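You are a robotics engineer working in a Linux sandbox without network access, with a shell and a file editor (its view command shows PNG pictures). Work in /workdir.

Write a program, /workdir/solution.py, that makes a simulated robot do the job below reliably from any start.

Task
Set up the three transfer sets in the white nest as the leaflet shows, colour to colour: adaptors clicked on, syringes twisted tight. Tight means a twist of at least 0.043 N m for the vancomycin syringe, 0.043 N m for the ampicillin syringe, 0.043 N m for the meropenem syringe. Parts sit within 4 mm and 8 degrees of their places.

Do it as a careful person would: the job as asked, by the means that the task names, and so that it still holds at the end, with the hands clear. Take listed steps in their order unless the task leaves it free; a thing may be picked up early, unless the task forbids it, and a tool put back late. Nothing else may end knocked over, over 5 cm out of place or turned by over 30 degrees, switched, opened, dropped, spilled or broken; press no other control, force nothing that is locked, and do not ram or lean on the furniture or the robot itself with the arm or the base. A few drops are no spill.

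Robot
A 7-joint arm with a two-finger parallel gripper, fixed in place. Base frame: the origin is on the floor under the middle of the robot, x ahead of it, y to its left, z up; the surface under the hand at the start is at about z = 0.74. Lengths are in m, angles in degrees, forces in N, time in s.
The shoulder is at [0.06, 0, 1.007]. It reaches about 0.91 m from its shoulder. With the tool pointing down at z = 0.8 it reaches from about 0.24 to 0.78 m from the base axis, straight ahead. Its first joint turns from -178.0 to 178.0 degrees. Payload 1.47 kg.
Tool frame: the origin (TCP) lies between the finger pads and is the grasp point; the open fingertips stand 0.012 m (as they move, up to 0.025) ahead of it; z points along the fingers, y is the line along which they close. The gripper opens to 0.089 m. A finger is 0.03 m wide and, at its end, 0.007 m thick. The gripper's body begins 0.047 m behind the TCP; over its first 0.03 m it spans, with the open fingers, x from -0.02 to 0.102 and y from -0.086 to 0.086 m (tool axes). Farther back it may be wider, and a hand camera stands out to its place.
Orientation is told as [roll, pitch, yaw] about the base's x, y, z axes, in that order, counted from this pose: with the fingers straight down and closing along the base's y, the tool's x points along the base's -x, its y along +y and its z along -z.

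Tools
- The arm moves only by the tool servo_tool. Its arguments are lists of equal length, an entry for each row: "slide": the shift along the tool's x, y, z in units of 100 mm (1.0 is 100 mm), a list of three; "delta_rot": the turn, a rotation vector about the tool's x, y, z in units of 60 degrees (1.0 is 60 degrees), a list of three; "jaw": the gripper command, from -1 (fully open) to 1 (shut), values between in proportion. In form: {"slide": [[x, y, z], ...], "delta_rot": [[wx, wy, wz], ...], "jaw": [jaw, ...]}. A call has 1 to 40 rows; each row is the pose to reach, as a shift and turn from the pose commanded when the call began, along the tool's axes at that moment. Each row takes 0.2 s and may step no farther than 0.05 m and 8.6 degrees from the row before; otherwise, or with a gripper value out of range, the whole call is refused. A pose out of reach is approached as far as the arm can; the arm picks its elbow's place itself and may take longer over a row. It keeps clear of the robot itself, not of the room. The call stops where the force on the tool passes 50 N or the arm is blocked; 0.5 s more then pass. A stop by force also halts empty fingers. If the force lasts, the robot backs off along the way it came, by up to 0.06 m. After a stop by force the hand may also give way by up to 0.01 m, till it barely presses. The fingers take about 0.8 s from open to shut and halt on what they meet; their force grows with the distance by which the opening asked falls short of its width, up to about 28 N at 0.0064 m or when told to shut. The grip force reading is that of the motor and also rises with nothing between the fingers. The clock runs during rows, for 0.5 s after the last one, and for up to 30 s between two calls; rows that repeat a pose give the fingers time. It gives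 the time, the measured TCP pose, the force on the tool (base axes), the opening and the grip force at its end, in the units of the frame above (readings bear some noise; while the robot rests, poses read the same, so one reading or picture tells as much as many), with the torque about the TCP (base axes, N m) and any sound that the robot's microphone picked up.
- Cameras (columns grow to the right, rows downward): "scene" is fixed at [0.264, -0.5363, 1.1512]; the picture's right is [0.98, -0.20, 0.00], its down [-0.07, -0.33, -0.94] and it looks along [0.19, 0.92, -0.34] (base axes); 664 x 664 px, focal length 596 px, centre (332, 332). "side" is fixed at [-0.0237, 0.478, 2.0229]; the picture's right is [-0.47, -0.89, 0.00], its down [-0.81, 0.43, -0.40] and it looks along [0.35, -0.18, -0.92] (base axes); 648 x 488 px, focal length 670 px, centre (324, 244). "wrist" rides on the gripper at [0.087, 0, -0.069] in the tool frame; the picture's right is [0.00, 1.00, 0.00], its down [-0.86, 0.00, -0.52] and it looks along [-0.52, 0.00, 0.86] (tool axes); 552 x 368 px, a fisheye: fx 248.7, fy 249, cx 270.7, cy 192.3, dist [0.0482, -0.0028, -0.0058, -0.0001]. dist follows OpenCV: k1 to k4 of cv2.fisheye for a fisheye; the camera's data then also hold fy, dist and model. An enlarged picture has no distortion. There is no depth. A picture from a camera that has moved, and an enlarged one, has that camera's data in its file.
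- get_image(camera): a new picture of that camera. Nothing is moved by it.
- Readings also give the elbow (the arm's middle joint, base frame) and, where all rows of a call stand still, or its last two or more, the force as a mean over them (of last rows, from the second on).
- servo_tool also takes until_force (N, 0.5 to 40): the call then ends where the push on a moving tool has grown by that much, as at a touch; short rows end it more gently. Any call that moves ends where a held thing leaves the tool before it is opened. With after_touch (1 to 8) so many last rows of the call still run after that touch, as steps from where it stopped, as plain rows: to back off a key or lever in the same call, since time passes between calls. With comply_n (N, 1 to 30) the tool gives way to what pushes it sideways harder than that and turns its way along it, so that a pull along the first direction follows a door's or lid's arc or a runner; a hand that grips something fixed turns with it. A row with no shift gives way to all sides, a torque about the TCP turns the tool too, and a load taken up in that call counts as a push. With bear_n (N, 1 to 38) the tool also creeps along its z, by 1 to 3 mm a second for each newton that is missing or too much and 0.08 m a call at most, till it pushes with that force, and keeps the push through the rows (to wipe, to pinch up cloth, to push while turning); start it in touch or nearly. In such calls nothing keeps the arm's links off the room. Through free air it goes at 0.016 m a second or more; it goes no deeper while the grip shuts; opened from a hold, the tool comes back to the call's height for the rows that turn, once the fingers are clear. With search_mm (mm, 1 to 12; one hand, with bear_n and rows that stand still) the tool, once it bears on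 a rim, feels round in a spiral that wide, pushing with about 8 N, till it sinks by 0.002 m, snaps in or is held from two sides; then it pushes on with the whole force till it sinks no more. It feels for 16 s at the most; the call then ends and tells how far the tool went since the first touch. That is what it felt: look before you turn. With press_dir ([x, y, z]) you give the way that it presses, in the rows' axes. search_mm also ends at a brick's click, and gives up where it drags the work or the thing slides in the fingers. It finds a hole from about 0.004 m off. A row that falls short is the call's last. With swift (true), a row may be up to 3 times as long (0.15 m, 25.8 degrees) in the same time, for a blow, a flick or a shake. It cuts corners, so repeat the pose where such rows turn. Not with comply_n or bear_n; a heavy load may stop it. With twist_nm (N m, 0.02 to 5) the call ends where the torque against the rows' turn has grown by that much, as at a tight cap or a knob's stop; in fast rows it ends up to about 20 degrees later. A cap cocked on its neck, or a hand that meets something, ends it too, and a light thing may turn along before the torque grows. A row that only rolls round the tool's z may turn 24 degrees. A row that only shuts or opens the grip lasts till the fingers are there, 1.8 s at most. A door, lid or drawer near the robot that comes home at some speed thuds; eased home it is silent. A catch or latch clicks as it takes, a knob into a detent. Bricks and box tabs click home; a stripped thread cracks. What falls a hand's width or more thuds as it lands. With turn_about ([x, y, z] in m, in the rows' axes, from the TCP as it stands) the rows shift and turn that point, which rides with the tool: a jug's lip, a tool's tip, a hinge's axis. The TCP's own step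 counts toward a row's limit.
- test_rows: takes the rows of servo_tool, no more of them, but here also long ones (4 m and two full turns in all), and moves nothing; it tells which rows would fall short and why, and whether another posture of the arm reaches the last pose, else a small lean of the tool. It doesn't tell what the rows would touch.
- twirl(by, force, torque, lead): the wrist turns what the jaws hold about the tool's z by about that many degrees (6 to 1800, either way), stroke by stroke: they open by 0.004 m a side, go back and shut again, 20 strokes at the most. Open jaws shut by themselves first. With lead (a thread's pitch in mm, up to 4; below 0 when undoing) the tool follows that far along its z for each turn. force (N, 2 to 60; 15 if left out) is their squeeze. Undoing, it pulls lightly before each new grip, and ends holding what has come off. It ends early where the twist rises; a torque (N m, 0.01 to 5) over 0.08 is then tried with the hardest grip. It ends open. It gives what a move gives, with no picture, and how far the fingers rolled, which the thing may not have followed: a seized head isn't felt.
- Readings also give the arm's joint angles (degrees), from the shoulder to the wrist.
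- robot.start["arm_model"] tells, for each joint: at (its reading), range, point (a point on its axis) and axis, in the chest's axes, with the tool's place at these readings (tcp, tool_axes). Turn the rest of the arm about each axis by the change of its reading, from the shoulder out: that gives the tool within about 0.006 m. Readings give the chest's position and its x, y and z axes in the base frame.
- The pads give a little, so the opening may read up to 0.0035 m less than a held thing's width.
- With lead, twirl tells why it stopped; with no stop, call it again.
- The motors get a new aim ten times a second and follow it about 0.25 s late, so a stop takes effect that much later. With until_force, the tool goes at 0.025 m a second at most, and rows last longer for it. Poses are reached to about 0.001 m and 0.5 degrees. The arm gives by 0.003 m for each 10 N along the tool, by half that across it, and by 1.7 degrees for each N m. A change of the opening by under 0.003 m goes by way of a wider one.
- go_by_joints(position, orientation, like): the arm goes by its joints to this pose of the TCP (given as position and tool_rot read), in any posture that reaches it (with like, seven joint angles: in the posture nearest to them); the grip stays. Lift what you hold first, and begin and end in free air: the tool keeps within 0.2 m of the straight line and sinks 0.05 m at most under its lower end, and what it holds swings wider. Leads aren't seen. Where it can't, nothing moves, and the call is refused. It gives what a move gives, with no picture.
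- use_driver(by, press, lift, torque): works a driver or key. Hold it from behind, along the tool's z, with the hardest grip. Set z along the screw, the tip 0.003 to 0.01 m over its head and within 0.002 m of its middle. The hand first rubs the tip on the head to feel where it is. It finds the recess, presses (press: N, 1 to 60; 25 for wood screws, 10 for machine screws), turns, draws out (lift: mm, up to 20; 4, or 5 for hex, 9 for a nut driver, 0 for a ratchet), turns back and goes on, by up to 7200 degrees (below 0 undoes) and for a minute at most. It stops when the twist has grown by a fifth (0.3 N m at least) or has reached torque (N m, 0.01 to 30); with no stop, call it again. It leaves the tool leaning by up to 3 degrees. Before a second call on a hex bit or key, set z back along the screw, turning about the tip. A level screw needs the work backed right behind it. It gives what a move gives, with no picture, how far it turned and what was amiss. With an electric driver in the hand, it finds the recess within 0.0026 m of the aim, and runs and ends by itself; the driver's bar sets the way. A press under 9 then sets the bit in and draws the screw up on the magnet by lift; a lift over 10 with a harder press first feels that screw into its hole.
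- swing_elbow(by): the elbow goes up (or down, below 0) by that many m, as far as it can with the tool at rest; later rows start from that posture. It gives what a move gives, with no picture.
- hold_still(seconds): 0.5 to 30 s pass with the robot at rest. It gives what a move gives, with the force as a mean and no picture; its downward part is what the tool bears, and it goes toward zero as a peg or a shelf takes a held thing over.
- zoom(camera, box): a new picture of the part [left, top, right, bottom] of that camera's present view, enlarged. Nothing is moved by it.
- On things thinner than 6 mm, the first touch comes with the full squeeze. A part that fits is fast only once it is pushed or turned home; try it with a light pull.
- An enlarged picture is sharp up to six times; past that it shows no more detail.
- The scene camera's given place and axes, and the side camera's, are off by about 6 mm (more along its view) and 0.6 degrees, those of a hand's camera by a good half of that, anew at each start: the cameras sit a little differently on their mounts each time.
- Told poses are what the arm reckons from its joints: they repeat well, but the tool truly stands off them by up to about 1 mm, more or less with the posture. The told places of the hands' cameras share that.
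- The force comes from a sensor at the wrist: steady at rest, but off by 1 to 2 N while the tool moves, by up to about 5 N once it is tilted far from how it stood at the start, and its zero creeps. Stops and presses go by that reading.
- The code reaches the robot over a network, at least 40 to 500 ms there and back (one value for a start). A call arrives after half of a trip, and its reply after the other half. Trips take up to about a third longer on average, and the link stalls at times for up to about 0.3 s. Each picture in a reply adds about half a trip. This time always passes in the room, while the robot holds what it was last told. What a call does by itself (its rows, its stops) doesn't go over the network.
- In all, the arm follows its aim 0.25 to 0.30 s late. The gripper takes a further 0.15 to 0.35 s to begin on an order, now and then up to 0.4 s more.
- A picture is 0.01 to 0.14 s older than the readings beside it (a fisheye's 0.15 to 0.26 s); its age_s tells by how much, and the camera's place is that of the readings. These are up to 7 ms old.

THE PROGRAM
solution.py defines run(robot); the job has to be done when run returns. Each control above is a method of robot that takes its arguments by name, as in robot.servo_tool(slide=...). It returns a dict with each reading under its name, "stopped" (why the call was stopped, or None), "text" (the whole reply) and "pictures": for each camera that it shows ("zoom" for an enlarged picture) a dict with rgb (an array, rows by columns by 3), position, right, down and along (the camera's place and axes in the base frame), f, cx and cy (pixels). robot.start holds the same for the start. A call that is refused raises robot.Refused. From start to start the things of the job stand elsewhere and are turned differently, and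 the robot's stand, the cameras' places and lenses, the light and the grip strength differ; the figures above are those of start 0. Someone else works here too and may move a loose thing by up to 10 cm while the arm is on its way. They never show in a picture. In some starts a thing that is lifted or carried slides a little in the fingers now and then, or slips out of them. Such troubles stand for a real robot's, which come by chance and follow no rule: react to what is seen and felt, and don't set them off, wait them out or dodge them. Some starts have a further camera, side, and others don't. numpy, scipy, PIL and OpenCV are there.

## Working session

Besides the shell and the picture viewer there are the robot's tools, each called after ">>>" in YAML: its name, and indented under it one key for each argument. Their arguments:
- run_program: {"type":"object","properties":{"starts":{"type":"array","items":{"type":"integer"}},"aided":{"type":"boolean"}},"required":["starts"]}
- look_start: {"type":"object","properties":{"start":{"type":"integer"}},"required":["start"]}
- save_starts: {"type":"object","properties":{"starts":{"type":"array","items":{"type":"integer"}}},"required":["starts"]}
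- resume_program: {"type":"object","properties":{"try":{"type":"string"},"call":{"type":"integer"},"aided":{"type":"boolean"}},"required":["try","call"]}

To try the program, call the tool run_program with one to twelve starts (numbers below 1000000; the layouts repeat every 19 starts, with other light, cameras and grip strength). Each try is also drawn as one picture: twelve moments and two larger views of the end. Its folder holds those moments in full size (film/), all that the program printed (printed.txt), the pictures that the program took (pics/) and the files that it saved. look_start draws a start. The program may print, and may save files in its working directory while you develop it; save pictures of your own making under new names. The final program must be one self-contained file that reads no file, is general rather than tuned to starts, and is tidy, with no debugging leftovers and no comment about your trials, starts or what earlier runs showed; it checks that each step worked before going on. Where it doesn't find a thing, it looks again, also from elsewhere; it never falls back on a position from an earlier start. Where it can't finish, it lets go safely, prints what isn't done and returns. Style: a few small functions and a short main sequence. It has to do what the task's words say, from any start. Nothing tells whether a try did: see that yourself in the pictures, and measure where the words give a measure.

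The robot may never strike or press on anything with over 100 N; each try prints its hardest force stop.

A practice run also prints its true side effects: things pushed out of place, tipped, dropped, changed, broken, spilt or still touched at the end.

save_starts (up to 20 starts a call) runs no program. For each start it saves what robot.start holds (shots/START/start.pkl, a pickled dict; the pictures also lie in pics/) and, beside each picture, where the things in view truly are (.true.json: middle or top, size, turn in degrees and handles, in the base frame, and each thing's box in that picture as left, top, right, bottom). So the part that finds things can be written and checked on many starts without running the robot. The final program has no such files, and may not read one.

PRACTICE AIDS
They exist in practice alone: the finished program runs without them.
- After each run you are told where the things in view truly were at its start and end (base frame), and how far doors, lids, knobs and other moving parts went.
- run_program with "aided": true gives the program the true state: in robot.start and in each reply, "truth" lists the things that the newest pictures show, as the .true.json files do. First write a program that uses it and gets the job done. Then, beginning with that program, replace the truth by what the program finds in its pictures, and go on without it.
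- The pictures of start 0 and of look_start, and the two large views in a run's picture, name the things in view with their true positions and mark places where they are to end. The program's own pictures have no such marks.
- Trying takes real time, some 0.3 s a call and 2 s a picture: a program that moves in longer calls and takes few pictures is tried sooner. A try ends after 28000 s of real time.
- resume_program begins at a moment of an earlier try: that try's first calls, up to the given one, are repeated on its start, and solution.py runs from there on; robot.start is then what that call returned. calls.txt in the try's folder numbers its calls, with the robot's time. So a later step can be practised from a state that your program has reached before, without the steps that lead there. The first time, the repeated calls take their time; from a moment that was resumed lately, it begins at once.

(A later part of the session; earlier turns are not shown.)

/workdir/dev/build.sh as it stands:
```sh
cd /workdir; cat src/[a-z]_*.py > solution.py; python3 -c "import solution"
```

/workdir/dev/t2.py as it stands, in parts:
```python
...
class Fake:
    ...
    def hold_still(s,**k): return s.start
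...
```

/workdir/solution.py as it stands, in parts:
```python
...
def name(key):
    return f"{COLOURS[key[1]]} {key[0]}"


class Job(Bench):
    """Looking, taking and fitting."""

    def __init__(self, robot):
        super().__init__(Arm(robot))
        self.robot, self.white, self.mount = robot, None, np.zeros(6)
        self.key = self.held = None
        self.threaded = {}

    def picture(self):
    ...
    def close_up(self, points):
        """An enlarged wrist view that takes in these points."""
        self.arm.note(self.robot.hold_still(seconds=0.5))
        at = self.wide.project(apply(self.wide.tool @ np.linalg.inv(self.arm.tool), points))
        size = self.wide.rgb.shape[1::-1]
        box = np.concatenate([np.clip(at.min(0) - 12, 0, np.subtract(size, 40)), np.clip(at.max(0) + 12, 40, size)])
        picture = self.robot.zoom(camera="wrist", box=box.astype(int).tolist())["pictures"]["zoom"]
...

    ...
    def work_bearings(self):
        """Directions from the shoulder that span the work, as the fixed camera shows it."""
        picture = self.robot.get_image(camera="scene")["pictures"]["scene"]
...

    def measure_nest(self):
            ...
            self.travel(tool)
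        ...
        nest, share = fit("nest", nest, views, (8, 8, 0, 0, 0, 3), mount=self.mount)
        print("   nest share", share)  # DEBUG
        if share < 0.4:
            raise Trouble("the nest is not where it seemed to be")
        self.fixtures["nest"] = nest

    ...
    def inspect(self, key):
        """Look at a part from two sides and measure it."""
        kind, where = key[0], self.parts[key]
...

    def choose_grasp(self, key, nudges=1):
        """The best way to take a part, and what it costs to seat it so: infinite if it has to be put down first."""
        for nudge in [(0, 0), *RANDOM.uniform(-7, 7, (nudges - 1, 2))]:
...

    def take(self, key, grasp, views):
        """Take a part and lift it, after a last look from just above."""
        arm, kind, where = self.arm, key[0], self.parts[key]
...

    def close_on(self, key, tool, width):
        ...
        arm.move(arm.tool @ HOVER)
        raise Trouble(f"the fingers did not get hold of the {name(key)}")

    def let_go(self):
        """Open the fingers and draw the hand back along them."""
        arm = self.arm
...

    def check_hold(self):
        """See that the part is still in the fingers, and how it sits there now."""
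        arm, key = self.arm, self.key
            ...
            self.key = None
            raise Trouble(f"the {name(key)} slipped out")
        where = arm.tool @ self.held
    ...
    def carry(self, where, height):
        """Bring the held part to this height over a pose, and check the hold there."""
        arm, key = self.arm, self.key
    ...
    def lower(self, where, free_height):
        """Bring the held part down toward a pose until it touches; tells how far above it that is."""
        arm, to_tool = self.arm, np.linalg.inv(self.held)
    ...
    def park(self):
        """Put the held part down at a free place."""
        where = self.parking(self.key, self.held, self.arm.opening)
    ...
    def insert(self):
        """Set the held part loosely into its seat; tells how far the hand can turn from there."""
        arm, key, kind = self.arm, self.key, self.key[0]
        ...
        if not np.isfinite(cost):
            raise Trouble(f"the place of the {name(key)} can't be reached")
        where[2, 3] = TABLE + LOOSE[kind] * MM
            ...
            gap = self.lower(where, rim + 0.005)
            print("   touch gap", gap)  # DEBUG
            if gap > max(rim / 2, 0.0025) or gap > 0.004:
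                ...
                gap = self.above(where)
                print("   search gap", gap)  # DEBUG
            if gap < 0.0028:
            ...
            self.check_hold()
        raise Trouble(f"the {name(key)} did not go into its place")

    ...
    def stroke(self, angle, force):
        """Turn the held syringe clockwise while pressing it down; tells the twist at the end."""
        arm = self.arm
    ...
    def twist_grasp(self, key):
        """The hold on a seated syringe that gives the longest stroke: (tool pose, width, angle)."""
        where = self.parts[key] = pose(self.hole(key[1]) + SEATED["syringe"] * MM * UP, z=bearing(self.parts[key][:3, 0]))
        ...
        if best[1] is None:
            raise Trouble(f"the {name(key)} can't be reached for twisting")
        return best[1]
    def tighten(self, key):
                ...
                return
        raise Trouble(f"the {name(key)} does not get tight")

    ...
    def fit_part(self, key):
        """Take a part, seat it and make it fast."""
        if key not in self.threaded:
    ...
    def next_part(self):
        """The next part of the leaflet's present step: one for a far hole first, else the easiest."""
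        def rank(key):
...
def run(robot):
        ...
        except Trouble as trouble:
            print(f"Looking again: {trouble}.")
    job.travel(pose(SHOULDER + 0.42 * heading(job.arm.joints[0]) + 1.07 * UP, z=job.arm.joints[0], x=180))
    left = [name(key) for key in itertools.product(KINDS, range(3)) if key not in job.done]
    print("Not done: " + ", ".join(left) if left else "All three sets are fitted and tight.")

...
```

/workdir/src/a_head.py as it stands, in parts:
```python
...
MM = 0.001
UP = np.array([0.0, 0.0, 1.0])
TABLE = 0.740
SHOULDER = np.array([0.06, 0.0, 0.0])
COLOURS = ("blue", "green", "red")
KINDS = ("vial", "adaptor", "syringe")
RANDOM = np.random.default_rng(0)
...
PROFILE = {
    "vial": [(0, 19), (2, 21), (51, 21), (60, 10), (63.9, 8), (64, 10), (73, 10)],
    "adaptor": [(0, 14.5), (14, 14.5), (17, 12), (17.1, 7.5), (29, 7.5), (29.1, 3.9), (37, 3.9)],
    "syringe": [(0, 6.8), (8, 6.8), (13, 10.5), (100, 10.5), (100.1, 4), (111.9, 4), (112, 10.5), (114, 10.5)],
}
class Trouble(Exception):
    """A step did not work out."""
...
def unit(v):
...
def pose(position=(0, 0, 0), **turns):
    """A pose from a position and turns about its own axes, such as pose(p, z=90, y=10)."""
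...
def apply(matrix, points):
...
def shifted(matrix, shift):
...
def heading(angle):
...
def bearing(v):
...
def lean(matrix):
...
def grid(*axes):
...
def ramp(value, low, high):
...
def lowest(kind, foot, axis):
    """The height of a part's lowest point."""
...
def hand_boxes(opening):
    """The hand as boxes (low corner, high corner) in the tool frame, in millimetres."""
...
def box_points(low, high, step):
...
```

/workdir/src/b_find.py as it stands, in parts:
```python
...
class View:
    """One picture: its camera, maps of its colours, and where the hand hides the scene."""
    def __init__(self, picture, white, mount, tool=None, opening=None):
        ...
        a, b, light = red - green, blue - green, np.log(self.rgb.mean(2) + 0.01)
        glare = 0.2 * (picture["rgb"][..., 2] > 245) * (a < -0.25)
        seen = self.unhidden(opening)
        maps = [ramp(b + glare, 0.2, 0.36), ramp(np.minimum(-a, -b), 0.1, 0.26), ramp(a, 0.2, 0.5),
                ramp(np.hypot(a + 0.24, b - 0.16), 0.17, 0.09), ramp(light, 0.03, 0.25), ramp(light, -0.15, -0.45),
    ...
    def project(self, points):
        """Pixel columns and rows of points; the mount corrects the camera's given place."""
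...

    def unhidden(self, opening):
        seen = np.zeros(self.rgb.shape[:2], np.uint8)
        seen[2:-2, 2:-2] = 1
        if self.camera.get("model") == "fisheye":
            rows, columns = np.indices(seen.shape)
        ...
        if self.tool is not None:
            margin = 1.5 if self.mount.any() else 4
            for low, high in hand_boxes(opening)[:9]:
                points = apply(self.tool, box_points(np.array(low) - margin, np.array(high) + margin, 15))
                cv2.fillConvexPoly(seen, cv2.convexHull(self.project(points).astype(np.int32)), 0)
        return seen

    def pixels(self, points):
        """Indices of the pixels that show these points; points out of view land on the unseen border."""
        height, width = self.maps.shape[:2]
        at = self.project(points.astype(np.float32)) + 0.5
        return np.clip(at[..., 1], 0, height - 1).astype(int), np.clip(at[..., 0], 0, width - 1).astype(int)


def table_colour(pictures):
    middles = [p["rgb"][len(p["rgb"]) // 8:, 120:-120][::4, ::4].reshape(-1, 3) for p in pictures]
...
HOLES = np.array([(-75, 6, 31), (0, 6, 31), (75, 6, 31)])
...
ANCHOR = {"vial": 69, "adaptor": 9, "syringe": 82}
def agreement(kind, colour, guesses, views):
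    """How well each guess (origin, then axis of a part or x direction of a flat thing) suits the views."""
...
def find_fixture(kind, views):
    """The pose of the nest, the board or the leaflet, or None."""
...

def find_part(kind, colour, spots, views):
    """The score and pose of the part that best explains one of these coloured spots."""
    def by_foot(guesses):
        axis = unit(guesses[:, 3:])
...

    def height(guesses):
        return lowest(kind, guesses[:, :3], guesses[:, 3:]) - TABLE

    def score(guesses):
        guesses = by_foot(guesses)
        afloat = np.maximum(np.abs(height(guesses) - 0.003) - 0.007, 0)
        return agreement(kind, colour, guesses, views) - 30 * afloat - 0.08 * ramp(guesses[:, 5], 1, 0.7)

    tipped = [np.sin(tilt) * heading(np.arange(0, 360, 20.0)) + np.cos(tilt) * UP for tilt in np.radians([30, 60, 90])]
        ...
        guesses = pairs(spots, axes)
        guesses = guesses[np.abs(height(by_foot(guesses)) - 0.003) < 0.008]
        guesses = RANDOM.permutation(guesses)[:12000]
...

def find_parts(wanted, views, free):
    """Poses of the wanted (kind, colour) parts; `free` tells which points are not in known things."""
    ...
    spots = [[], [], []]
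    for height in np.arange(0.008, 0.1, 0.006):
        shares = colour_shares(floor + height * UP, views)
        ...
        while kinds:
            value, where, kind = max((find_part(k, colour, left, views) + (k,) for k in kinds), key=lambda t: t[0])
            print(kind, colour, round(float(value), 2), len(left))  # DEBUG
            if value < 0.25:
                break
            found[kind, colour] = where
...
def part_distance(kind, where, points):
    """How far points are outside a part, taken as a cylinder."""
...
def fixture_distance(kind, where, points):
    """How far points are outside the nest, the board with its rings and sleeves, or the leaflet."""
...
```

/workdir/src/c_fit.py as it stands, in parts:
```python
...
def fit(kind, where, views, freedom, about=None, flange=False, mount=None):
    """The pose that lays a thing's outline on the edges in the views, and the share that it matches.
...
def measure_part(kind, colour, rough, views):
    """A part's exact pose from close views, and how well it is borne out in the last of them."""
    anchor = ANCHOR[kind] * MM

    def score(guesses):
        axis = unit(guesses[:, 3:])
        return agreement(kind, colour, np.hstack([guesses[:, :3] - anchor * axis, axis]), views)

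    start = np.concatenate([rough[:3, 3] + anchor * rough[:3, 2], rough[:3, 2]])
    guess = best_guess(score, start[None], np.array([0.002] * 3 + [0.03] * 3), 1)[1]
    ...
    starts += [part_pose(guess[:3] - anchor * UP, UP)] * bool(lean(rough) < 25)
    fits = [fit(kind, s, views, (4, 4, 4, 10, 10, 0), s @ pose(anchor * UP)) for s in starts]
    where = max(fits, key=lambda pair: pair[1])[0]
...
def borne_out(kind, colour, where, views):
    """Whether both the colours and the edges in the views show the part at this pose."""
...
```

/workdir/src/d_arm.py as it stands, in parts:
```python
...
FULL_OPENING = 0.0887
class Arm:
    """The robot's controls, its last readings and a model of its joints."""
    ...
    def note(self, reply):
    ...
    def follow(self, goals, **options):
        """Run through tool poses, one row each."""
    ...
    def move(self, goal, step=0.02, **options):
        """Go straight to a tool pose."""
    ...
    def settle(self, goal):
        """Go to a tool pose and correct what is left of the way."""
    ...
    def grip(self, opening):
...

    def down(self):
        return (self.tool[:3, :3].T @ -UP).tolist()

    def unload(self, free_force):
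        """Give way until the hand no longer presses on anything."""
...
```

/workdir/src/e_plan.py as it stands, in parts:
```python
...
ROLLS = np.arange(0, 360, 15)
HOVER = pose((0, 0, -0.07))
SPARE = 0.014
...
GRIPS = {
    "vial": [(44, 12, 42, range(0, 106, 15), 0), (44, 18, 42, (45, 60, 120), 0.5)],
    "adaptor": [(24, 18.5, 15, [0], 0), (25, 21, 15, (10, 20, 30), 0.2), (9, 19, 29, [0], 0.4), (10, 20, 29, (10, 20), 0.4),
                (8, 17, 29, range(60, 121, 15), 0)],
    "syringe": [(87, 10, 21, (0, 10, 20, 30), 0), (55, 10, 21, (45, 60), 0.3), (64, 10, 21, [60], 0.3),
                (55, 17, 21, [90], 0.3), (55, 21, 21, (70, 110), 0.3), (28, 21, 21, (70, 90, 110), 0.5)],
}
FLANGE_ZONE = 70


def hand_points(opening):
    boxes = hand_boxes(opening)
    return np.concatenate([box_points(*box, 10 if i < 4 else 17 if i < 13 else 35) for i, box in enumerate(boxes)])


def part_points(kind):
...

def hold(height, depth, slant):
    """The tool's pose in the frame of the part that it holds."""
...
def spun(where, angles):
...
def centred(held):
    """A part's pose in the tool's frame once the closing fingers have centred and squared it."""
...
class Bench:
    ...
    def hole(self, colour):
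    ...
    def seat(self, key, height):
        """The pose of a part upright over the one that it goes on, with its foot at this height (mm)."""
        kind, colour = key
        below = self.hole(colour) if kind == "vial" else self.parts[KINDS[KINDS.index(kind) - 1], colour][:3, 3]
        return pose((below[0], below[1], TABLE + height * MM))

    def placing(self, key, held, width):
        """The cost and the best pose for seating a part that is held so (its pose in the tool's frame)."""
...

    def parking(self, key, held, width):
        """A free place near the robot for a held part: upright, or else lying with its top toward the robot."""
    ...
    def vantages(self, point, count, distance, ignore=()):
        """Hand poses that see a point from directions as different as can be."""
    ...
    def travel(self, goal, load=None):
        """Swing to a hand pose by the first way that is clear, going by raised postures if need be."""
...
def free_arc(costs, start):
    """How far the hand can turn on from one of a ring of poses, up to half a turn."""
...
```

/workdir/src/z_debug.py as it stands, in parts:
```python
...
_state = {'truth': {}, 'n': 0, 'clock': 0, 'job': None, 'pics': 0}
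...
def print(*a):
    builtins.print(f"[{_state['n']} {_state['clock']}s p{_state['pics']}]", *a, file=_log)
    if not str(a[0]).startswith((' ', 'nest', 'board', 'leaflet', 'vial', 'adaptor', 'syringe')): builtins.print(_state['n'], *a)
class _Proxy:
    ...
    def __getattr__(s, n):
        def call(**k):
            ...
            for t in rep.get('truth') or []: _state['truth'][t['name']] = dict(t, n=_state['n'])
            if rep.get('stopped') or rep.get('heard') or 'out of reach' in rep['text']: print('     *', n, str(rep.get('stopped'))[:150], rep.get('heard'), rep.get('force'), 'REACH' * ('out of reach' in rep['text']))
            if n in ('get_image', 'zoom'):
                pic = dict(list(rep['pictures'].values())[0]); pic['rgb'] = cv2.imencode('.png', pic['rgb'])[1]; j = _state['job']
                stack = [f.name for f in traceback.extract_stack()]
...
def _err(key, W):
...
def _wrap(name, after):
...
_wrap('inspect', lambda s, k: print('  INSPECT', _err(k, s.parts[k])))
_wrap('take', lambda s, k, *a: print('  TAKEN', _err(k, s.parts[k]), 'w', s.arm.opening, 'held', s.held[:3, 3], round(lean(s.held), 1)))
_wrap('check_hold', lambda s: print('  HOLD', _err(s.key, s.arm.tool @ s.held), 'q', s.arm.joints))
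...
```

View /tmp/m.png

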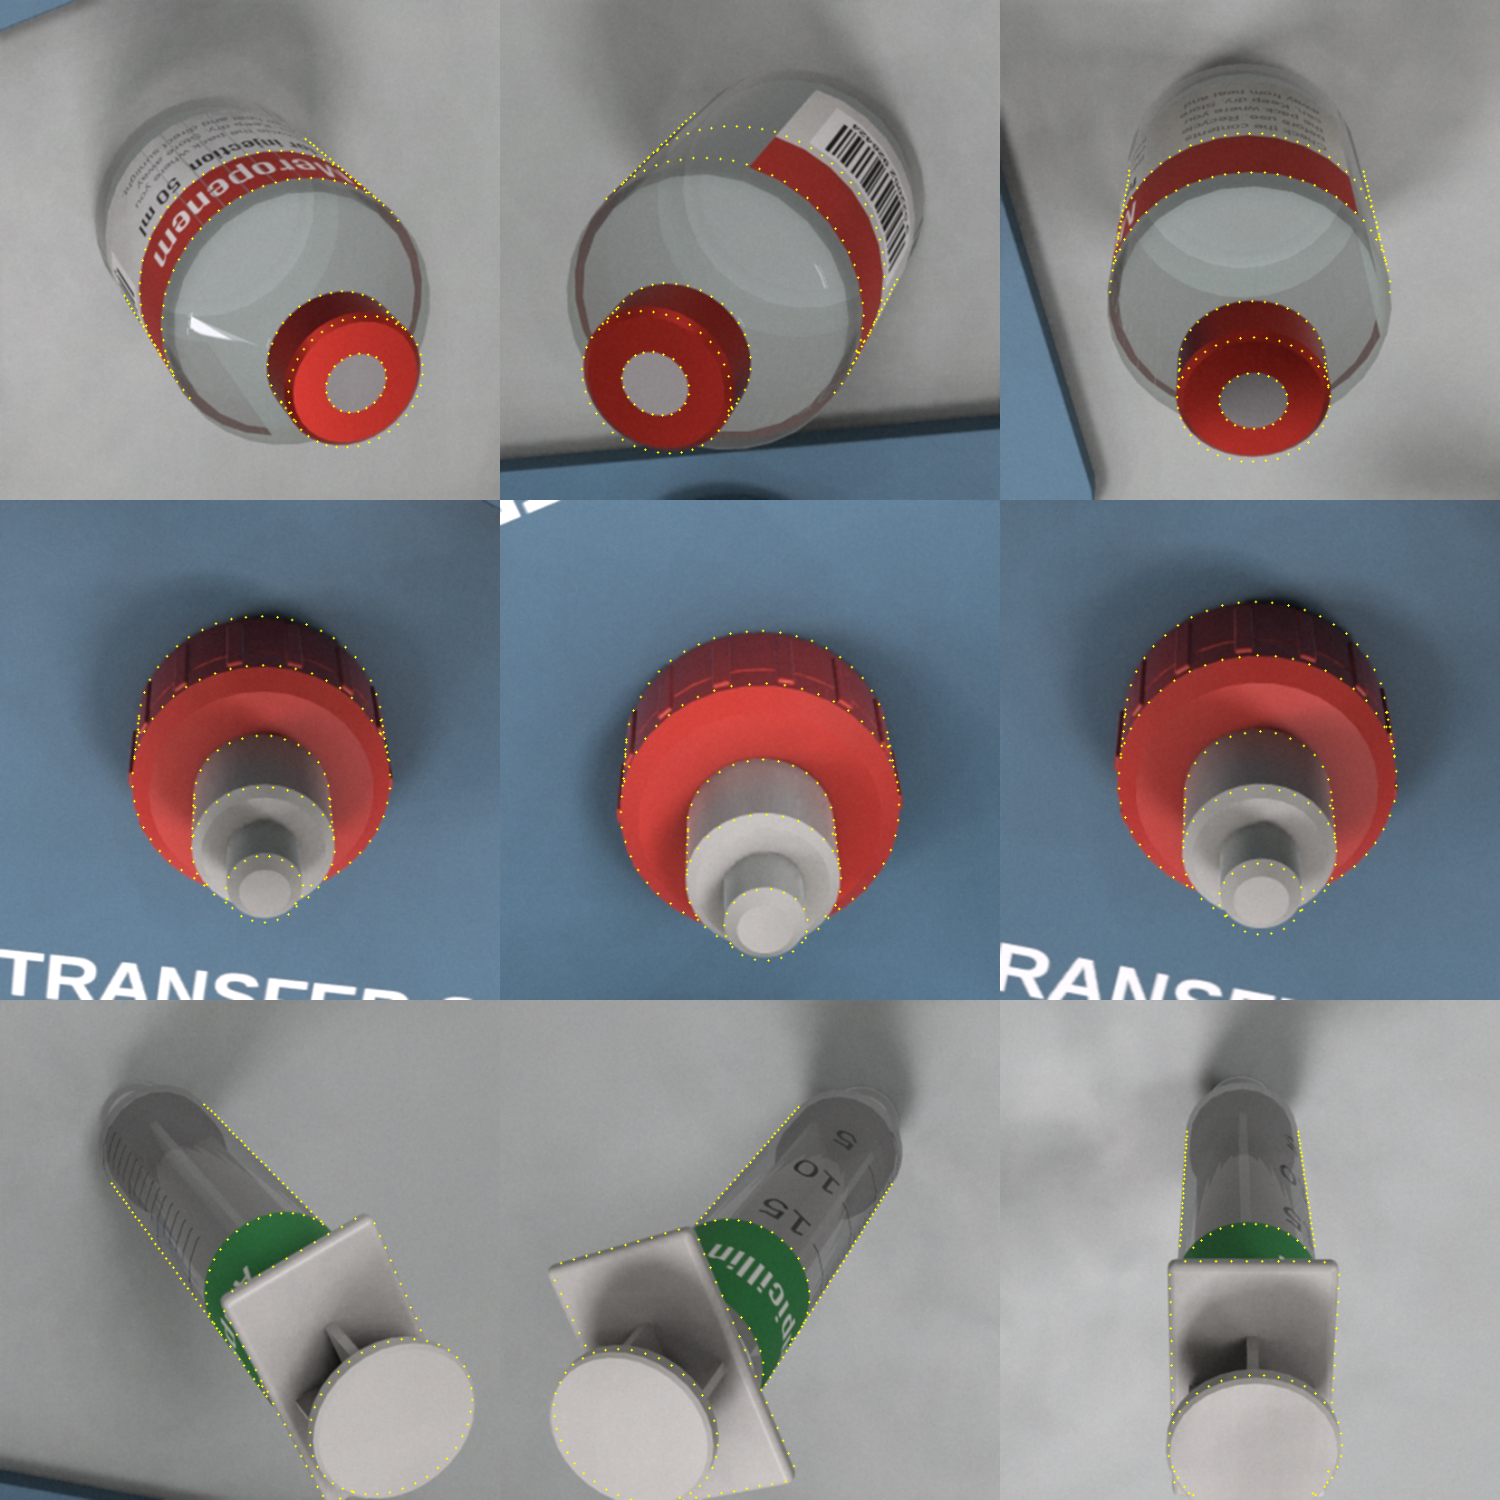

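```bash
cd /workdir; cp -r src dev/src_v1; python3 - <<'E'
import re
p='src/b_find.py'; s=open(p).read()
s=s.replace('''        glare = 0.2 * (picture["rgb"][..., 2] > 245) * (a < -0.25)
        seen = self.unhidden(opening)
''','''        glare = 0.25 * ramp(light, -0.05, 0.1) * ramp(b - a, 0.2, 0.35) * (b > 0)
        seen = self.unhidden(opening, light < -0.8)
''')
s=s.replace('''    def unhidden(self, opening):
        seen = np.zeros(self.rgb.shape[:2], np.uint8)
        seen[2:-2, 2:-2] = 1
''','''    def unhidden(self, opening, black):
        seen = np.zeros(black.shape, np.uint8)
        seen[2:-2, 2:-2] = 1
        inside = seen.copy()
''')
s=s.replace('''            margin = 1.5 if self.mount.any() else 4
            for low, high in hand_boxes(opening)[:9]:
                points = apply(self.tool, box_points(np.array(low) - margin, np.array(high) + margin, 15))
                cv2.fillConvexPoly(seen, cv2.convexHull(self.project(points).astype(np.int32)), 0)
        return seen
''','''            margin = 1.5 if self.mount.any() else 4
            for i, (low, high) in enumerate(hand_boxes(opening)[:9]):
                points = apply(self.tool, box_points(np.array(low) - margin, np.array(high) + margin, 15))
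                cv2.fillConvexPoly(inside if i < 8 else seen, cv2.convexHull(self.project(points).astype(np.int32)), 0)
        return seen & (inside | (cv2.dilate(black.astype(np.uint8), np.ones((5, 5), np.uint8)) == 0))

    def without_cloths(self):
        """Leave out patches of colour that are far too large for a part."""
        for colour in range(3):
            patch = (self.maps[..., colour] > 60).astype(np.uint8)
            patch = cv2.morphologyEx(cv2.medianBlur(patch, 7), cv2.MORPH_OPEN, np.ones((29, 29), np.uint8))
            self.maps[cv2.dilate(patch, np.ones((25, 25), np.uint8)) > 0, colour] = 0
        return self
''')
s=s.replace('''def find_part(kind, colour, spots, views):
    """The score and pose of the part that best explains one of these coloured spots."""
''','''def find_part(kind, colour, spots, views, nest, doubts):
    """The score and pose of the part that best explains one of these coloured spots.

    It has to rest on the table or on the nest, and counts less at a place where it was sought in vain.
    """
''')
s=s.replace('''    def height(guesses):
        return lowest(kind, guesses[:, :3], guesses[:, 3:]) - TABLE

    def score(guesses):
        guesses = by_foot(guesses)
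        afloat = np.maximum(np.abs(height(guesses) - 0.003) - 0.007, 0)
        return agreement(kind, colour, guesses, views) - 30 * afloat - 0.08 * ramp(guesses[:, 5], 1, 0.7)
''','''    def afloat(guesses):
        height = lowest(kind, guesses[:, :3], guesses[:, 3:]) - TABLE
        on_nest = fixture_distance("nest", nest, guesses[:, :3] * [1, 1, 0] + TABLE * UP) < 0.01
        return np.maximum.reduce([-0.004 - height, height - 0.01 - 0.025 * on_nest, 0 * height])

    def score(guesses):
        doubt = sum(0.3 * (np.linalg.norm(guesses[:, :3] - spot, axis=1) < 0.03) for spot in doubts)
        guesses = by_foot(guesses)
        return agreement(kind, colour, guesses, views) - 30 * afloat(guesses) - 0.08 * ramp(guesses[:, 5], 1, 0.7) - doubt
''')
s=s.replace("guesses = guesses[np.abs(height(by_foot(guesses)) - 0.003) < 0.008]","guesses = guesses[afloat(by_foot(guesses)) < 0.001]")
s=s.replace("def find_parts(wanted, views, free):","def find_parts(wanted, views, free, nest, doubts):")
s=s.replace("max((find_part(k, colour, left, views) + (k,) for k in kinds), key=lambda t: t[0])","max((find_part(k, colour, left, views, nest, doubts[k, colour]) + (k,) for k in kinds),\n                                     key=lambda found: found[0])")
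s=s.replace("np.arange(0.008, 0.1, 0.006)","np.arange(0.008, 0.11, 0.006)")
s=s.replace("if value < 0.25:\n                break","if value < 0.15:\n                break")
open(p,'w').write(s)

p='src/d_arm.py'; s=open(p).read()
s=s.replace('''    def down(self):
        return (self.tool[:3, :3].T @ -UP).tolist()
''','''    def press(self, goals, force, **options):
        """Run through tool poses while pressing down, a little inward because the loaded arm gives outward."""
        way = unit(-UP - 0.16 * heading(bearing(self.tool[:3, 3] - SHOULDER)))
        return self.follow(goals, bear_n=force, press_dir=(self.tool[:3, :3].T @ way).tolist(), **options)
''')
open(p,'w').write(s)

p='src/e_plan.py'; s=open(p).read()
s=s.replace('''        below = self.hole(colour) if kind == "vial" else self.parts[KINDS[KINDS.index(kind) - 1], colour][:3, 3]
        return pose((below[0], below[1], TABLE + height * MM))
''','''        x, y, _ = self.hole(colour) if kind == "vial" else top(BELOW[kind], self.parts[BELOW[kind], colour])
        return pose((x, y, TABLE + height * MM))

    def off_seat(self, key):
        """How far a part's foot is beside and above its place in the finished set."""
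        offset = self.parts[key][:3, 3] - self.hole(key[1]) - SEATED[key[0]] * MM * UP
        return np.hypot(*offset[:2]), offset[2]

    def in_nest(self, key):
        return self.off_seat(key)[0] < 0.008

    def is_home(self, key):
        beside, above = self.off_seat(key)
        return beside < 0.006 and abs(above) < (0.0055 if key[0] == "syringe" else 0.003) and lean(self.parts[key]) < 12
''')
s=s.replace('''def hold(height''','''def top(kind, where):
    return where[:3, 3] + PROFILE[kind][-1][0] * MM * where[:3, 2]


def hold(height''')
s=s.replace('''FLANGE_ZONE = 70
''','''FLANGE_ZONE = 70
BELOW = {"adaptor": "vial", "syringe": "adaptor"}

# Heights of a part's foot over the table (mm): on the rim of its seat, loosely in it, and home.
ON_RIM = {"vial": 31, "adaptor": 84, "syringe": 111}
LOOSE = {"vial": 11, "adaptor": 80, "syringe": 106}
SEATED = {"vial": 11, "adaptor": 74, "syringe": 103}
''')
open(p,'w').write(s)
E
cat > src/f_job.py <<'E'


# ---------------------------------------------------------------- the job

PARTS = list(itertools.product(KINDS, range(3)))
TIGHT = 0.06


def name(key):
    return f"{COLOURS[key[1]]} {key[0]}"


class Job(Bench):
    """Looking, taking and fitting."""

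    def __init__(self, robot):
        super().__init__(Arm(robot))
        self.robot, self.white, self.mount = robot, None, np.zeros(6)
        self.key = self.held = self.width = None
        self.doubts = collections.defaultdict(list)

    def picture(self):
        self.arm.note(self.robot.hold_still(seconds=0.5))
        return self.robot.get_image(camera="wrist")["pictures"]["wrist"], self.arm.tool, self.arm.opening

    def close_up(self, points):
        """An enlarged wrist view that takes in these points."""
        self.arm.note(self.robot.hold_still(seconds=0.5))
        at = self.wide.project(apply(self.wide.tool @ np.linalg.inv(self.arm.tool), points))
        size = self.wide.rgb.shape[1::-1]
        box = np.concatenate([np.clip(at.min(0) - 14, 0, np.subtract(size, 40)), np.clip(at.max(0) + 14, 40, size)])
        picture = self.robot.zoom(camera="wrist", box=box.astype(int).tolist())["pictures"]["zoom"]
        return View(picture, self.white, self.mount, self.arm.tool, self.arm.opening)

    def view_of(self, key, where):
        return self.close_up(apply(where, part_points(key[0])))

    def overview(self, bearings):
        """Wide wrist views from three arcs over the table."""
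        self.arm.grip(0)
        shots = []
        for radius, slant, angles in ((0.43, 50, bearings), (0.5, 20, bearings[::-1]), (0.36, 8, bearings)):
            for angle in angles:
                self.travel(pose(SHOULDER + radius * heading(angle) + 1.06 * UP, z=angle, x=180, y=slant))
                shots.append(self.picture())
        if self.white is None:
            self.white = table_colour([shot[0] for shot in shots])
        views = [View(picture, self.white, self.mount, tool, opening).without_cloths() for picture, tool, opening in shots]
        self.wide = views[0]
        return views

    def work_bearings(self):
        """Directions from the shoulder that span the work, as the fixed camera shows it."""
        picture = self.robot.get_image(camera="scene")["pictures"]["scene"]
        views = [View(picture, table_colour([picture]), np.zeros(6))]
        found = [self.fixtures[kind] if kind in self.fixtures else find_fixture(kind, views) for kind in ("nest", "board")]
        if any(where is None for where in found):
            return bearing(self.arm.tool[:3, 3] - SHOULDER) + np.linspace(-60, 60, 6)
        nest, board = (bearing(where[:3, 3] - SHOULDER) for where in found)
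        side = np.sign(board - nest)
        return np.linspace(nest - 5 * side, board + 25 * side, 4)

    def measure_nest(self, rough):
        """Measure the nest from three sides; the first time, that also shows how the camera sits on the hand."""
        self.fixtures["nest"], views = rough, []
        self.arm.grip(FULL_OPENING)
        for tool in self.vantages(rough[:3, 3] + 0.031 * UP, 3, 0.16):
            self.travel(tool)
            views.append(self.close_up(apply(rough, grid([-105, 0, 105], [-40, 32], [31]) * MM)))
        first = not self.mount.any()
        nest, share = fit("nest", rough, views, (8, 8, 0, 0, 0, 3), mount=self.mount if first else None)
        print("   nest share", share)  # DEBUG
        if share < (0.75 if first else 0.4):
            self.mount *= not first
            raise Trouble("the nest is not where it seemed to be")
        self.fixtures["nest"] = nest

    def survey(self, attempt):
        """Find the fixtures and every part that is not in the nest."""
        bearings = self.work_bearings() + (0, 9, -9, 18, -18)[attempt % 5]
        if abs(bearings[-1] - self.arm.joints[0]) < abs(bearings[0] - self.arm.joints[0]):
            bearings = bearings[::-1]
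        views = self.overview(bearings)
        before = self.fixtures.get("nest")
        fitted = {key: where for key, where in self.parts.items() if self.in_nest(key)}
        found = {kind: find_fixture(kind, views) for kind in ("board", "leaflet", "nest")}
        self.fixtures |= {kind: where for kind, where in found.items() if where is not None}
        if len(self.fixtures) < 3:
            raise Trouble("the nest, the board or the leaflet was not found")
        if not fitted:
            self.parts = self.loose_parts(views, {})
            self.measure_nest(self.fixtures["nest"])
        elif np.abs(apply(before, HOLES * MM) - apply(self.fixtures["nest"], HOLES * MM)).max() < 0.008:
            self.fixtures["nest"] = before
        else:
            self.measure_nest(self.fixtures["nest"])
            fitted = {key: self.fixtures["nest"] @ np.linalg.inv(before) @ where for key, where in fitted.items()}
        self.parts = fitted | self.loose_parts(views, fitted)

    def loose_parts(self, views, fitted):
        def free(points):
            gaps = [fixture_distance(kind, self.fixtures[kind], points) for kind in ("nest", "leaflet")]
            return np.minimum.reduce(gaps + [part_distance(key[0], w, points) for key, w in fitted.items()]) > 0.006

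        return find_parts([key for key in PARTS if key not in fitted], views, free, self.fixtures["nest"], self.doubts)

    def lost(self, key):
        """Forget a part that is not where it was thought to be."""
        self.doubts[key].append(anchor(key[0], self.parts.pop(key)))
        return Trouble(f"the {name(key)} is not where it was thought to be")

    def inspect(self, key):
        """Look at a part from two sides and measure it."""
        kind, where = key[0], self.parts[key]
        self.arm.grip(0.06)
        views = []
        for tool in self.vantages(anchor(kind, where), 2, 0.11, [(k, key[1]) for k in KINDS]):
            self.travel(tool)
            views.append(self.view_of(key, where))
        where = measure_part(*key, where, views)
        if not borne_out(*key, where, views):
            raise self.lost(key)
        self.parts[key] = where
        return views

    def choose_grasp(self, key, nudges=1):
        """The best way to take a part, and what it costs to seat it so: infinite if it has to be put down first."""
        for nudge in [(0, 0), *RANDOM.uniform(-7, 7, (nudges - 1, 2))]:
            grasps = self.grasps(key, nudge)
            if grasps:
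                totals = [grasp.cost + self.placing(key, grasp.held, grasp.width)[0] for grasp in grasps[:8]]
                return grasps[np.argmin(totals)], min(totals)
        return None, np.inf

    def take(self, key, grasp, views):
        """Take a part and lift it, after a last look from just above."""
        arm, kind, where = self.arm, key[0], self.parts[key]
        arm.grip(grasp.width + SPARE)
        self.travel(grasp.tool @ HOVER)
        views = views + [self.view_of(key, where)]
        now = fit(kind, where, views, (2, 2, 2, 4, 4, 4 * (kind == "syringe")), flange=kind == "syringe")[0]
        if not borne_out(*key, now, views[-1:]):
            raise self.lost(key)
        self.parts[key] = now
        self.close_on(key, now @ np.linalg.inv(where) @ grasp.tool, grasp.width)
        del self.parts[key]
        arm.move(shifted(arm.tool, 0.05 * UP))

    def close_on(self, key, tool, width):
        arm = self.arm
        arm.move(tool @ pose(-0.035 * UP))
        arm.move(tool, 0.005, until_force=5)
        if np.linalg.norm(arm.tool[:3, 3] - tool[:3, 3]) < 0.003:
            arm.grip(0)
            if abs(arm.opening - width) < 0.004:
                self.key, self.width, self.held = key, width, centred(np.linalg.inv(arm.tool) @ self.parts[key])
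                return
            arm.grip(width + SPARE)
        arm.move(arm.tool @ HOVER)
        raise Trouble(f"the fingers did not get hold of the {name(key)}")

    def let_go(self):
        """Open the fingers and draw the hand back along them."""
        arm = self.arm
        self.parts[self.key] = arm.tool @ self.held
        self.key = None
        arm.grip(self.width + SPARE)
        arm.move(arm.tool @ HOVER)

    def holding(self):
        if self.arm.opening < 0.003:
            self.key = None
        return self.key is not None

    def check_hold(self):
        """See that the part is still in the fingers, and how it sits there now."""
        arm, key = self.arm, self.key
        if not self.holding():
            raise Trouble(f"the {name(key)} slipped out")
        where = arm.tool @ self.held
        views = [self.view_of(key, where)]
        about = pose(arm.tool[:3, 3], z=bearing(arm.tool[:3, 1]))
        fits = [fit(key[0], shifted(where, -slide * MM * UP), views, (0.2, 0.3, 2, 0.7, 0.3, 0), about, key[0] == "syringe")
                for slide in range(0, 22, 3)]
        where, share = max(fits, key=lambda pair: pair[1])
        print("   in hand", share, (np.linalg.inv(self.held) @ np.linalg.inv(arm.tool) @ where)[:3, 3].round(4), arm.opening)  # DEBUG
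        if share > 0.3:
            self.held = np.linalg.inv(arm.tool) @ where

    def carry(self, where, height):
        """Bring the held part to this height over a pose, and check the hold there."""
        self.travel(shifted(where, height * UP) @ np.linalg.inv(self.held), apply(self.held, part_points(self.key[0])))
        self.check_hold()

    def lower(self, where, free_height):
        """Bring the held part down toward a pose until it touches; tells how far above it that is."""
        arm = self.arm
        arm.settle(shifted(where, free_height * UP) @ np.linalg.inv(self.held))
        self.free_force = arm.force
        arm.move(shifted(arm.tool, -(free_height + 0.007) * UP), 0.003, until_force=3)
        return self.above(where)

    def above(self, where):
        return (self.arm.tool @ self.held)[2, 3] - where[2, 3]

    def park(self):
        """Put the held part down at a free place."""
        where = self.parking(self.key, self.held, self.width)
        self.carry(where, 0.06)
        self.lower(where, 0.015)
        self.let_go()

    def insert(self):
        """Set the held part loosely into its seat; tells how far the hand can turn from there."""
        arm, key, kind = self.arm, self.key, self.key[0]
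        cost, where, arc = self.placing(key, self.held, self.width)
        if not np.isfinite(cost):
            raise Trouble(f"the place of the {name(key)} can't be reached")
        where[2, 3] = TABLE + LOOSE[kind] * MM
        rim = (ON_RIM[kind] - LOOSE[kind]) * MM
        self.carry(where, rim + 0.03)
        for _ in range(2):
            if abs(arm.opening - self.width) > 0.003:
                break
            if self.lower(where, rim + 0.008) > 0.0025:
                self.check_hold()
            print("   touch gap", self.above(where))  # DEBUG
            if self.above(where) > 0.0025:
                arm.press([arm.tool] * 3, 8, search_mm=4)
                arm.unload(self.free_force)
                print("   search gap", self.above(where))  # DEBUG
            if -0.005 < self.above(where) < 0.0028:
                return arc
            arm.move(shifted(arm.tool, 0.03 * UP))
            self.check_hold()
        self.done.discard((BELOW.get(kind), key[1]))
        raise Trouble(f"the {name(key)} did not go into its place")

    def click(self):
        """Press the held adaptor onto its vial, and leave it upright."""
        arm, before = self.arm, self.arm.tool
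        heard = arm.press([arm.tool] * 12, 22).get("heard")
        print("   click", heard, self.above(self.seat(self.key, SEATED["adaptor"])), arm.tool[:3, 3] - before[:3, 3])  # DEBUG
        arm.unload(self.free_force)
        print("   unloaded", arm.tool[:3, 3] - before[:3, 3], arm.force)  # DEBUG
        arm.move(shifted(arm.tool, (before - arm.tool)[:3, 3] * [1, 1, 0]))

    def flange_turn(self, where):
        """How far a syringe has to turn clockwise for its flange to lie along the nest, as in the leaflet."""
        return (bearing(where[:3, 0]) - bearing(self.fixtures["nest"][:3, 0]) + 4) % 180 - 4

    def stroke(self, arc, force):
        """Turn the held syringe clockwise while pressing it down; tells the twist at the end."""
        arm = self.arm
        foot, before = (arm.tool @ self.held)[:3, 3], arm.moment[2]
        left = self.flange_turn(arm.tool @ self.held)
        angle = min(arc + 4, left + 180 * (left < 4))
        turns = [0] * 4 + list(np.linspace(0, angle, int(angle / 8) + 2))
        arm.press([pose(foot, z=-turn) @ pose(-foot) @ arm.tool for turn in turns], force)
        twist = arm.moment[2] - before - np.cross((arm.tool @ self.held)[:3, 3] - arm.tool[:3, 3], arm.force - self.free_force)[2]
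        print("   stroke", round(angle), force, "twist", round(twist, 3), round(arm.moment[2] - before, 3), arm.force, arm.reply["stopped"], (arm.tool @ self.held)[:3, 3])  # DEBUG
        arm.unload(self.free_force)
        return twist

    def twist_grasp(self, key):
        """The hold on a seated syringe that gives the longest stroke: (tool pose, width, angle)."""
        where = self.parts[key] = pose(self.hole(key[1]) + SEATED["syringe"] * MM * UP, z=bearing(self.parts[key][:3, 0]))
        places, best = spun(where, -ROLLS), (-np.inf, None)
        for slant in (0, 10, 20, 30):
            tools = places @ hold(87, 10, slant)
            costs = self.cost(tools, 0.05, [(kind, key[1]) for kind in KINDS], tools @ HOVER)
            for i in range(0, len(ROLLS), 6):
                arc = free_arc(costs, i)
                value = min(arc, 90) + arc / 8 - slant - 10 * (i % 12 > 0) if arc > 0 else -np.inf
                best = max(best, (value, (tools[i], 0.036 if i % 12 else 0.021, arc)), key=lambda pair: pair[0])
        if best[1] is None:
            raise Trouble(f"the {name(key)} can't be reached for twisting")
        return best[1]

    def tighten(self, key):
        """Twist a seated syringe, stroke by stroke, until it is tight and its flange lies along the nest."""
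        arm, tight = self.arm, False
        for _ in range(16):
            tool, width, arc = self.twist_grasp(key)
            arm.grip(width + SPARE)
            self.travel(tool @ HOVER)
            self.free_force = arm.force
            self.close_on(key, tool, width)
            tight |= self.stroke(arc, 15) > TIGHT
            self.let_go()
            if tight and self.flange_turn(self.parts[key]) < 4:
                return
        raise Trouble(f"the {name(key)} does not get tight")

    def confirm(self, key):
        """Look at a part that was just let go, measure it there and tell whether it is home."""
        kind, home = key[0], self.seat(key, SEATED[key[0]]) @ pose(z=bearing(self.parts[key][:3, 0]))
        views = [self.view_of(key, home)]
        freedom = (0.7, 0.7, 3, 4, 4, 0) if kind == "adaptor" else (0.7, 0.7, 3, 0.7, 0.7, 3 * (kind == "syringe"))
        fits = [fit(kind, shifted(home, rise * MM * UP), views, freedom, flange=kind == "syringe") for rise in (0, 3, 6)]
        self.parts[key] = max(fits, key=lambda pair: pair[1])[0]
        print("   confirm", key, ((self.parts[key] - home)[:3, 3] / MM).round(1), lean(self.parts[key]))  # DEBUG
        return borne_out(*key, self.parts[key], views) and self.is_home(key)

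    def make_room(self, key, point):
        """Move the loose part nearest to a point that the hand can't get at."""
        gaps = {other: np.linalg.norm(where[:2, 3] - point[:2]) for other, where in self.parts.items()
                if other != key and not self.in_nest(other)}
        for other in sorted(gaps, key=gaps.get):
            if gaps[other] < 0.15 and self.grasps(other):
                views = self.inspect(other)
                for grasp in self.grasps(other):
                    self.take(other, grasp, views)
                    return self.park()
        raise Trouble(f"the {name(key)} can't be reached")

    def bring(self, key, views):
        """Take a part and seat it, or prepare the way for that; tells whether it was seated."""
        grasp, cost = self.choose_grasp(key, 12)
        print("   grasp", key, cost, grasp and (180 - lean(grasp.held), grasp.width))  # DEBUG
        if grasp is None:
            return self.make_room(key, self.parts[key][:3, 3])
        if not np.isfinite(cost) and self.seat_blocked(key):
            return self.make_room(key, self.hole(key[1]))
        self.take(key, grasp, views)
        if not np.isfinite(cost):
            return self.park()
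        arc = self.insert()
        if key[0] == "adaptor":
            self.click()
        if key[0] == "syringe":
            self.stroke(arc, 6)
        self.let_go()
        return self.confirm(key)

    def fit_part(self, key):
        """Take a part, seat it and make it fast."""
        views = self.inspect(key)
        if not self.is_home(key) and not self.bring(key, views):
            return
        if key[0] == "syringe":
            self.tighten(key)
            if not self.confirm(key):
                return
        self.done.add(key)

    def next_part(self):
        """The next part of the leaflet's present step: one for a far hole first, else the easiest."""
        def rank(key):
            grasp, cost = self.choose_grasp(key)
            far = np.linalg.norm((self.hole(key[1]) - SHOULDER)[:2]) - 0.67
            return not self.in_nest(key), grasp is None, min(cost, 5) - 200 * max(far, 0)

        kind = next(key[0] for key in PARTS if key not in self.done)
        keys = [key for key in PARTS if key[0] == kind and key not in self.done]
        seen = [key for key in keys if key in self.parts]
        if not seen:
            self.parts[keys[0]] = self.seat(keys[0], LOOSE[kind])
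        return min(seen, key=rank) if seen else keys[0]


def run(robot):
    job = Job(robot)
    job.arm.move(shifted(job.arm.tool, max(1.07 - job.arm.tool[2, 3], 0) * UP))
    for attempt in range(4):
        try:
            if job.holding():
                job.park()
            job.survey(attempt)
            for _ in range(16):
                if len(job.done) < len(PARTS):
                    job.fit_part(job.next_part())
            if len(job.done) == len(PARTS):
                break
        except (Trouble, robot.Refused) as trouble:
            print(f"Looking again: {trouble}.")
    job.travel(pose(SHOULDER + 0.42 * heading(job.arm.joints[0]) + 1.07 * UP, z=job.arm.joints[0], x=180))
    left = [name(key) for key in PARTS if key not in job.done]
    print("Not done: " + ", ".join(left) if left else "All three sets are fitted and tight.")
E
python3 - <<'E'
p='/workdir/src/e_plan.py'; s=open(p).read()
s=s.replace('''def top(kind, where):''','''def anchor(kind, where):
    return where[:3, 3] + ANCHOR[kind] * MM * where[:3, 2]


def top(kind, where):''')
s=s.replace('''    def parking(self''','''    def seat_blocked(self, key):
        """Whether a part can't be seated even if it is held in the best way."""
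        height, depth, width = GRIPS[key[0]][0][:3]
        return all(self.placing(key, np.linalg.inv(hold(height, depth, slant)), width * MM)[0] == np.inf for slant in (0, 15, 30))

    def parking(self''')
open(p,'w').write(s)
p='/workdir/src/c_fit.py'; s=open(p).read()
s=s.replace("anchor = ANCHOR[kind] * MM","height = ANCHOR[kind] * MM").replace("- anchor *","- height *").replace("+ anchor *","+ height *").replace("pose(anchor * UP)","pose(height * UP)")
open(p,'w').write(s)
p='/workdir/src/z_debug.py'; s=open(p).read()
s=s.replace("_wrap('take', lambda s, k, *a: print('  TAKEN', _err(k, s.parts[k]),","_wrap('take', lambda s, k, *a: print('  TAKEN', _err(k, s.arm.tool @ s.held),")
s=s.replace("if rep.get('stopped') or rep.get('heard') or 'out of reach' in rep['text']: print('     *', n, str(rep.get('stopped'))[:150],","if (rep.get('stopped') and not (k.get('until_force') == 3 and 'as much as' in rep['stopped'])) or rep.get('heard') or 'out of reach' in rep['text']: print('     *', n, str(rep.get('stopped'))[:110],")
s=s.replace("if not str(a[0]).startswith((' ', 'nest', 'board', 'leaflet', 'vial', 'adaptor', 'syringe')): builtins.print(_state['n'], *a)","if str(a[0]).startswith(('All', 'Not', 'real')): builtins.print(_state['n'], *a)")
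open(p,'w').write(s)
E
sh dev/build.sh; cat > dev/t3.py <<'E'
import sys; sys.path.insert(0,'/workdir/dev')
from sv import *
import lib; lib.print=lambda *a:None
scores={}
def pr(*a):
    if len(a)==4: scores[a[0],a[1]]=a[2]
lib.print=pr
def test(run,k=0):
    V,T,ref,_=survey(run,k); V=[v.without_cloths() for v in V]; F=ref['fixtures']; scores.clear()
    free=lambda p: np.minimum.reduce([fixture_distance(k,F[k],p) for k in ('nest','leaflet')])>0.006
    t0=time.time(); P=find_parts(PARTS,V,free,F['nest'],collections.defaultdict(list)); out=[]
    for key_ in PARTS:
        if key_ not in P: out.append(f'{key_[0][0]}{key_[1]} MISS {scores.get(key_)}'); continue
        if key_ not in T: out.append('?'); continue
        W=P[key_]; e=np.linalg.norm(W[:3,3]+W[:3,2]*PROFILE[key_[0]][-1][0]/2000-T[key_]['centre'])*1000
        out.append(f"{key_[0][0]}{key_[1]} {scores[key_]:.2f} {e:.0f}"+(f"/{lean(W):.0f}:{T[key_]['tilt']}" if abs(lean(W)-T[key_]['tilt'])>12 else '')+'!'*int(e>8))
    print(run,' | '.join(out),f'{time.time()-t0:.0f}s',flush=True)
if __name__=='__main__':
    for r in sys.argv[1:]: test(r)
E
export OMP_NUM_THREADS=1 OPENBLAS_NUM_THREADS=1; python3 dev/t3.py 018_start2 018_start5
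```

```text
018_start2 v0 0.63 6 | v1 0.66 2 | v2 0.70 2 | a0 0.57 3 | a1 0.76 1 | a2 0.77 3 | s0 0.71 2 | s1 0.81 1 | s2 0.79 1 5s
018_start5 v0 0.38 2 | v1 0.66 1 | v2 0.54 2 | a0 0.70 1 | a1 0.84 1 | a2 0.82 2 | s0 0.64 2 | s1 0.49 210! | s2 0.74 1 4s
```

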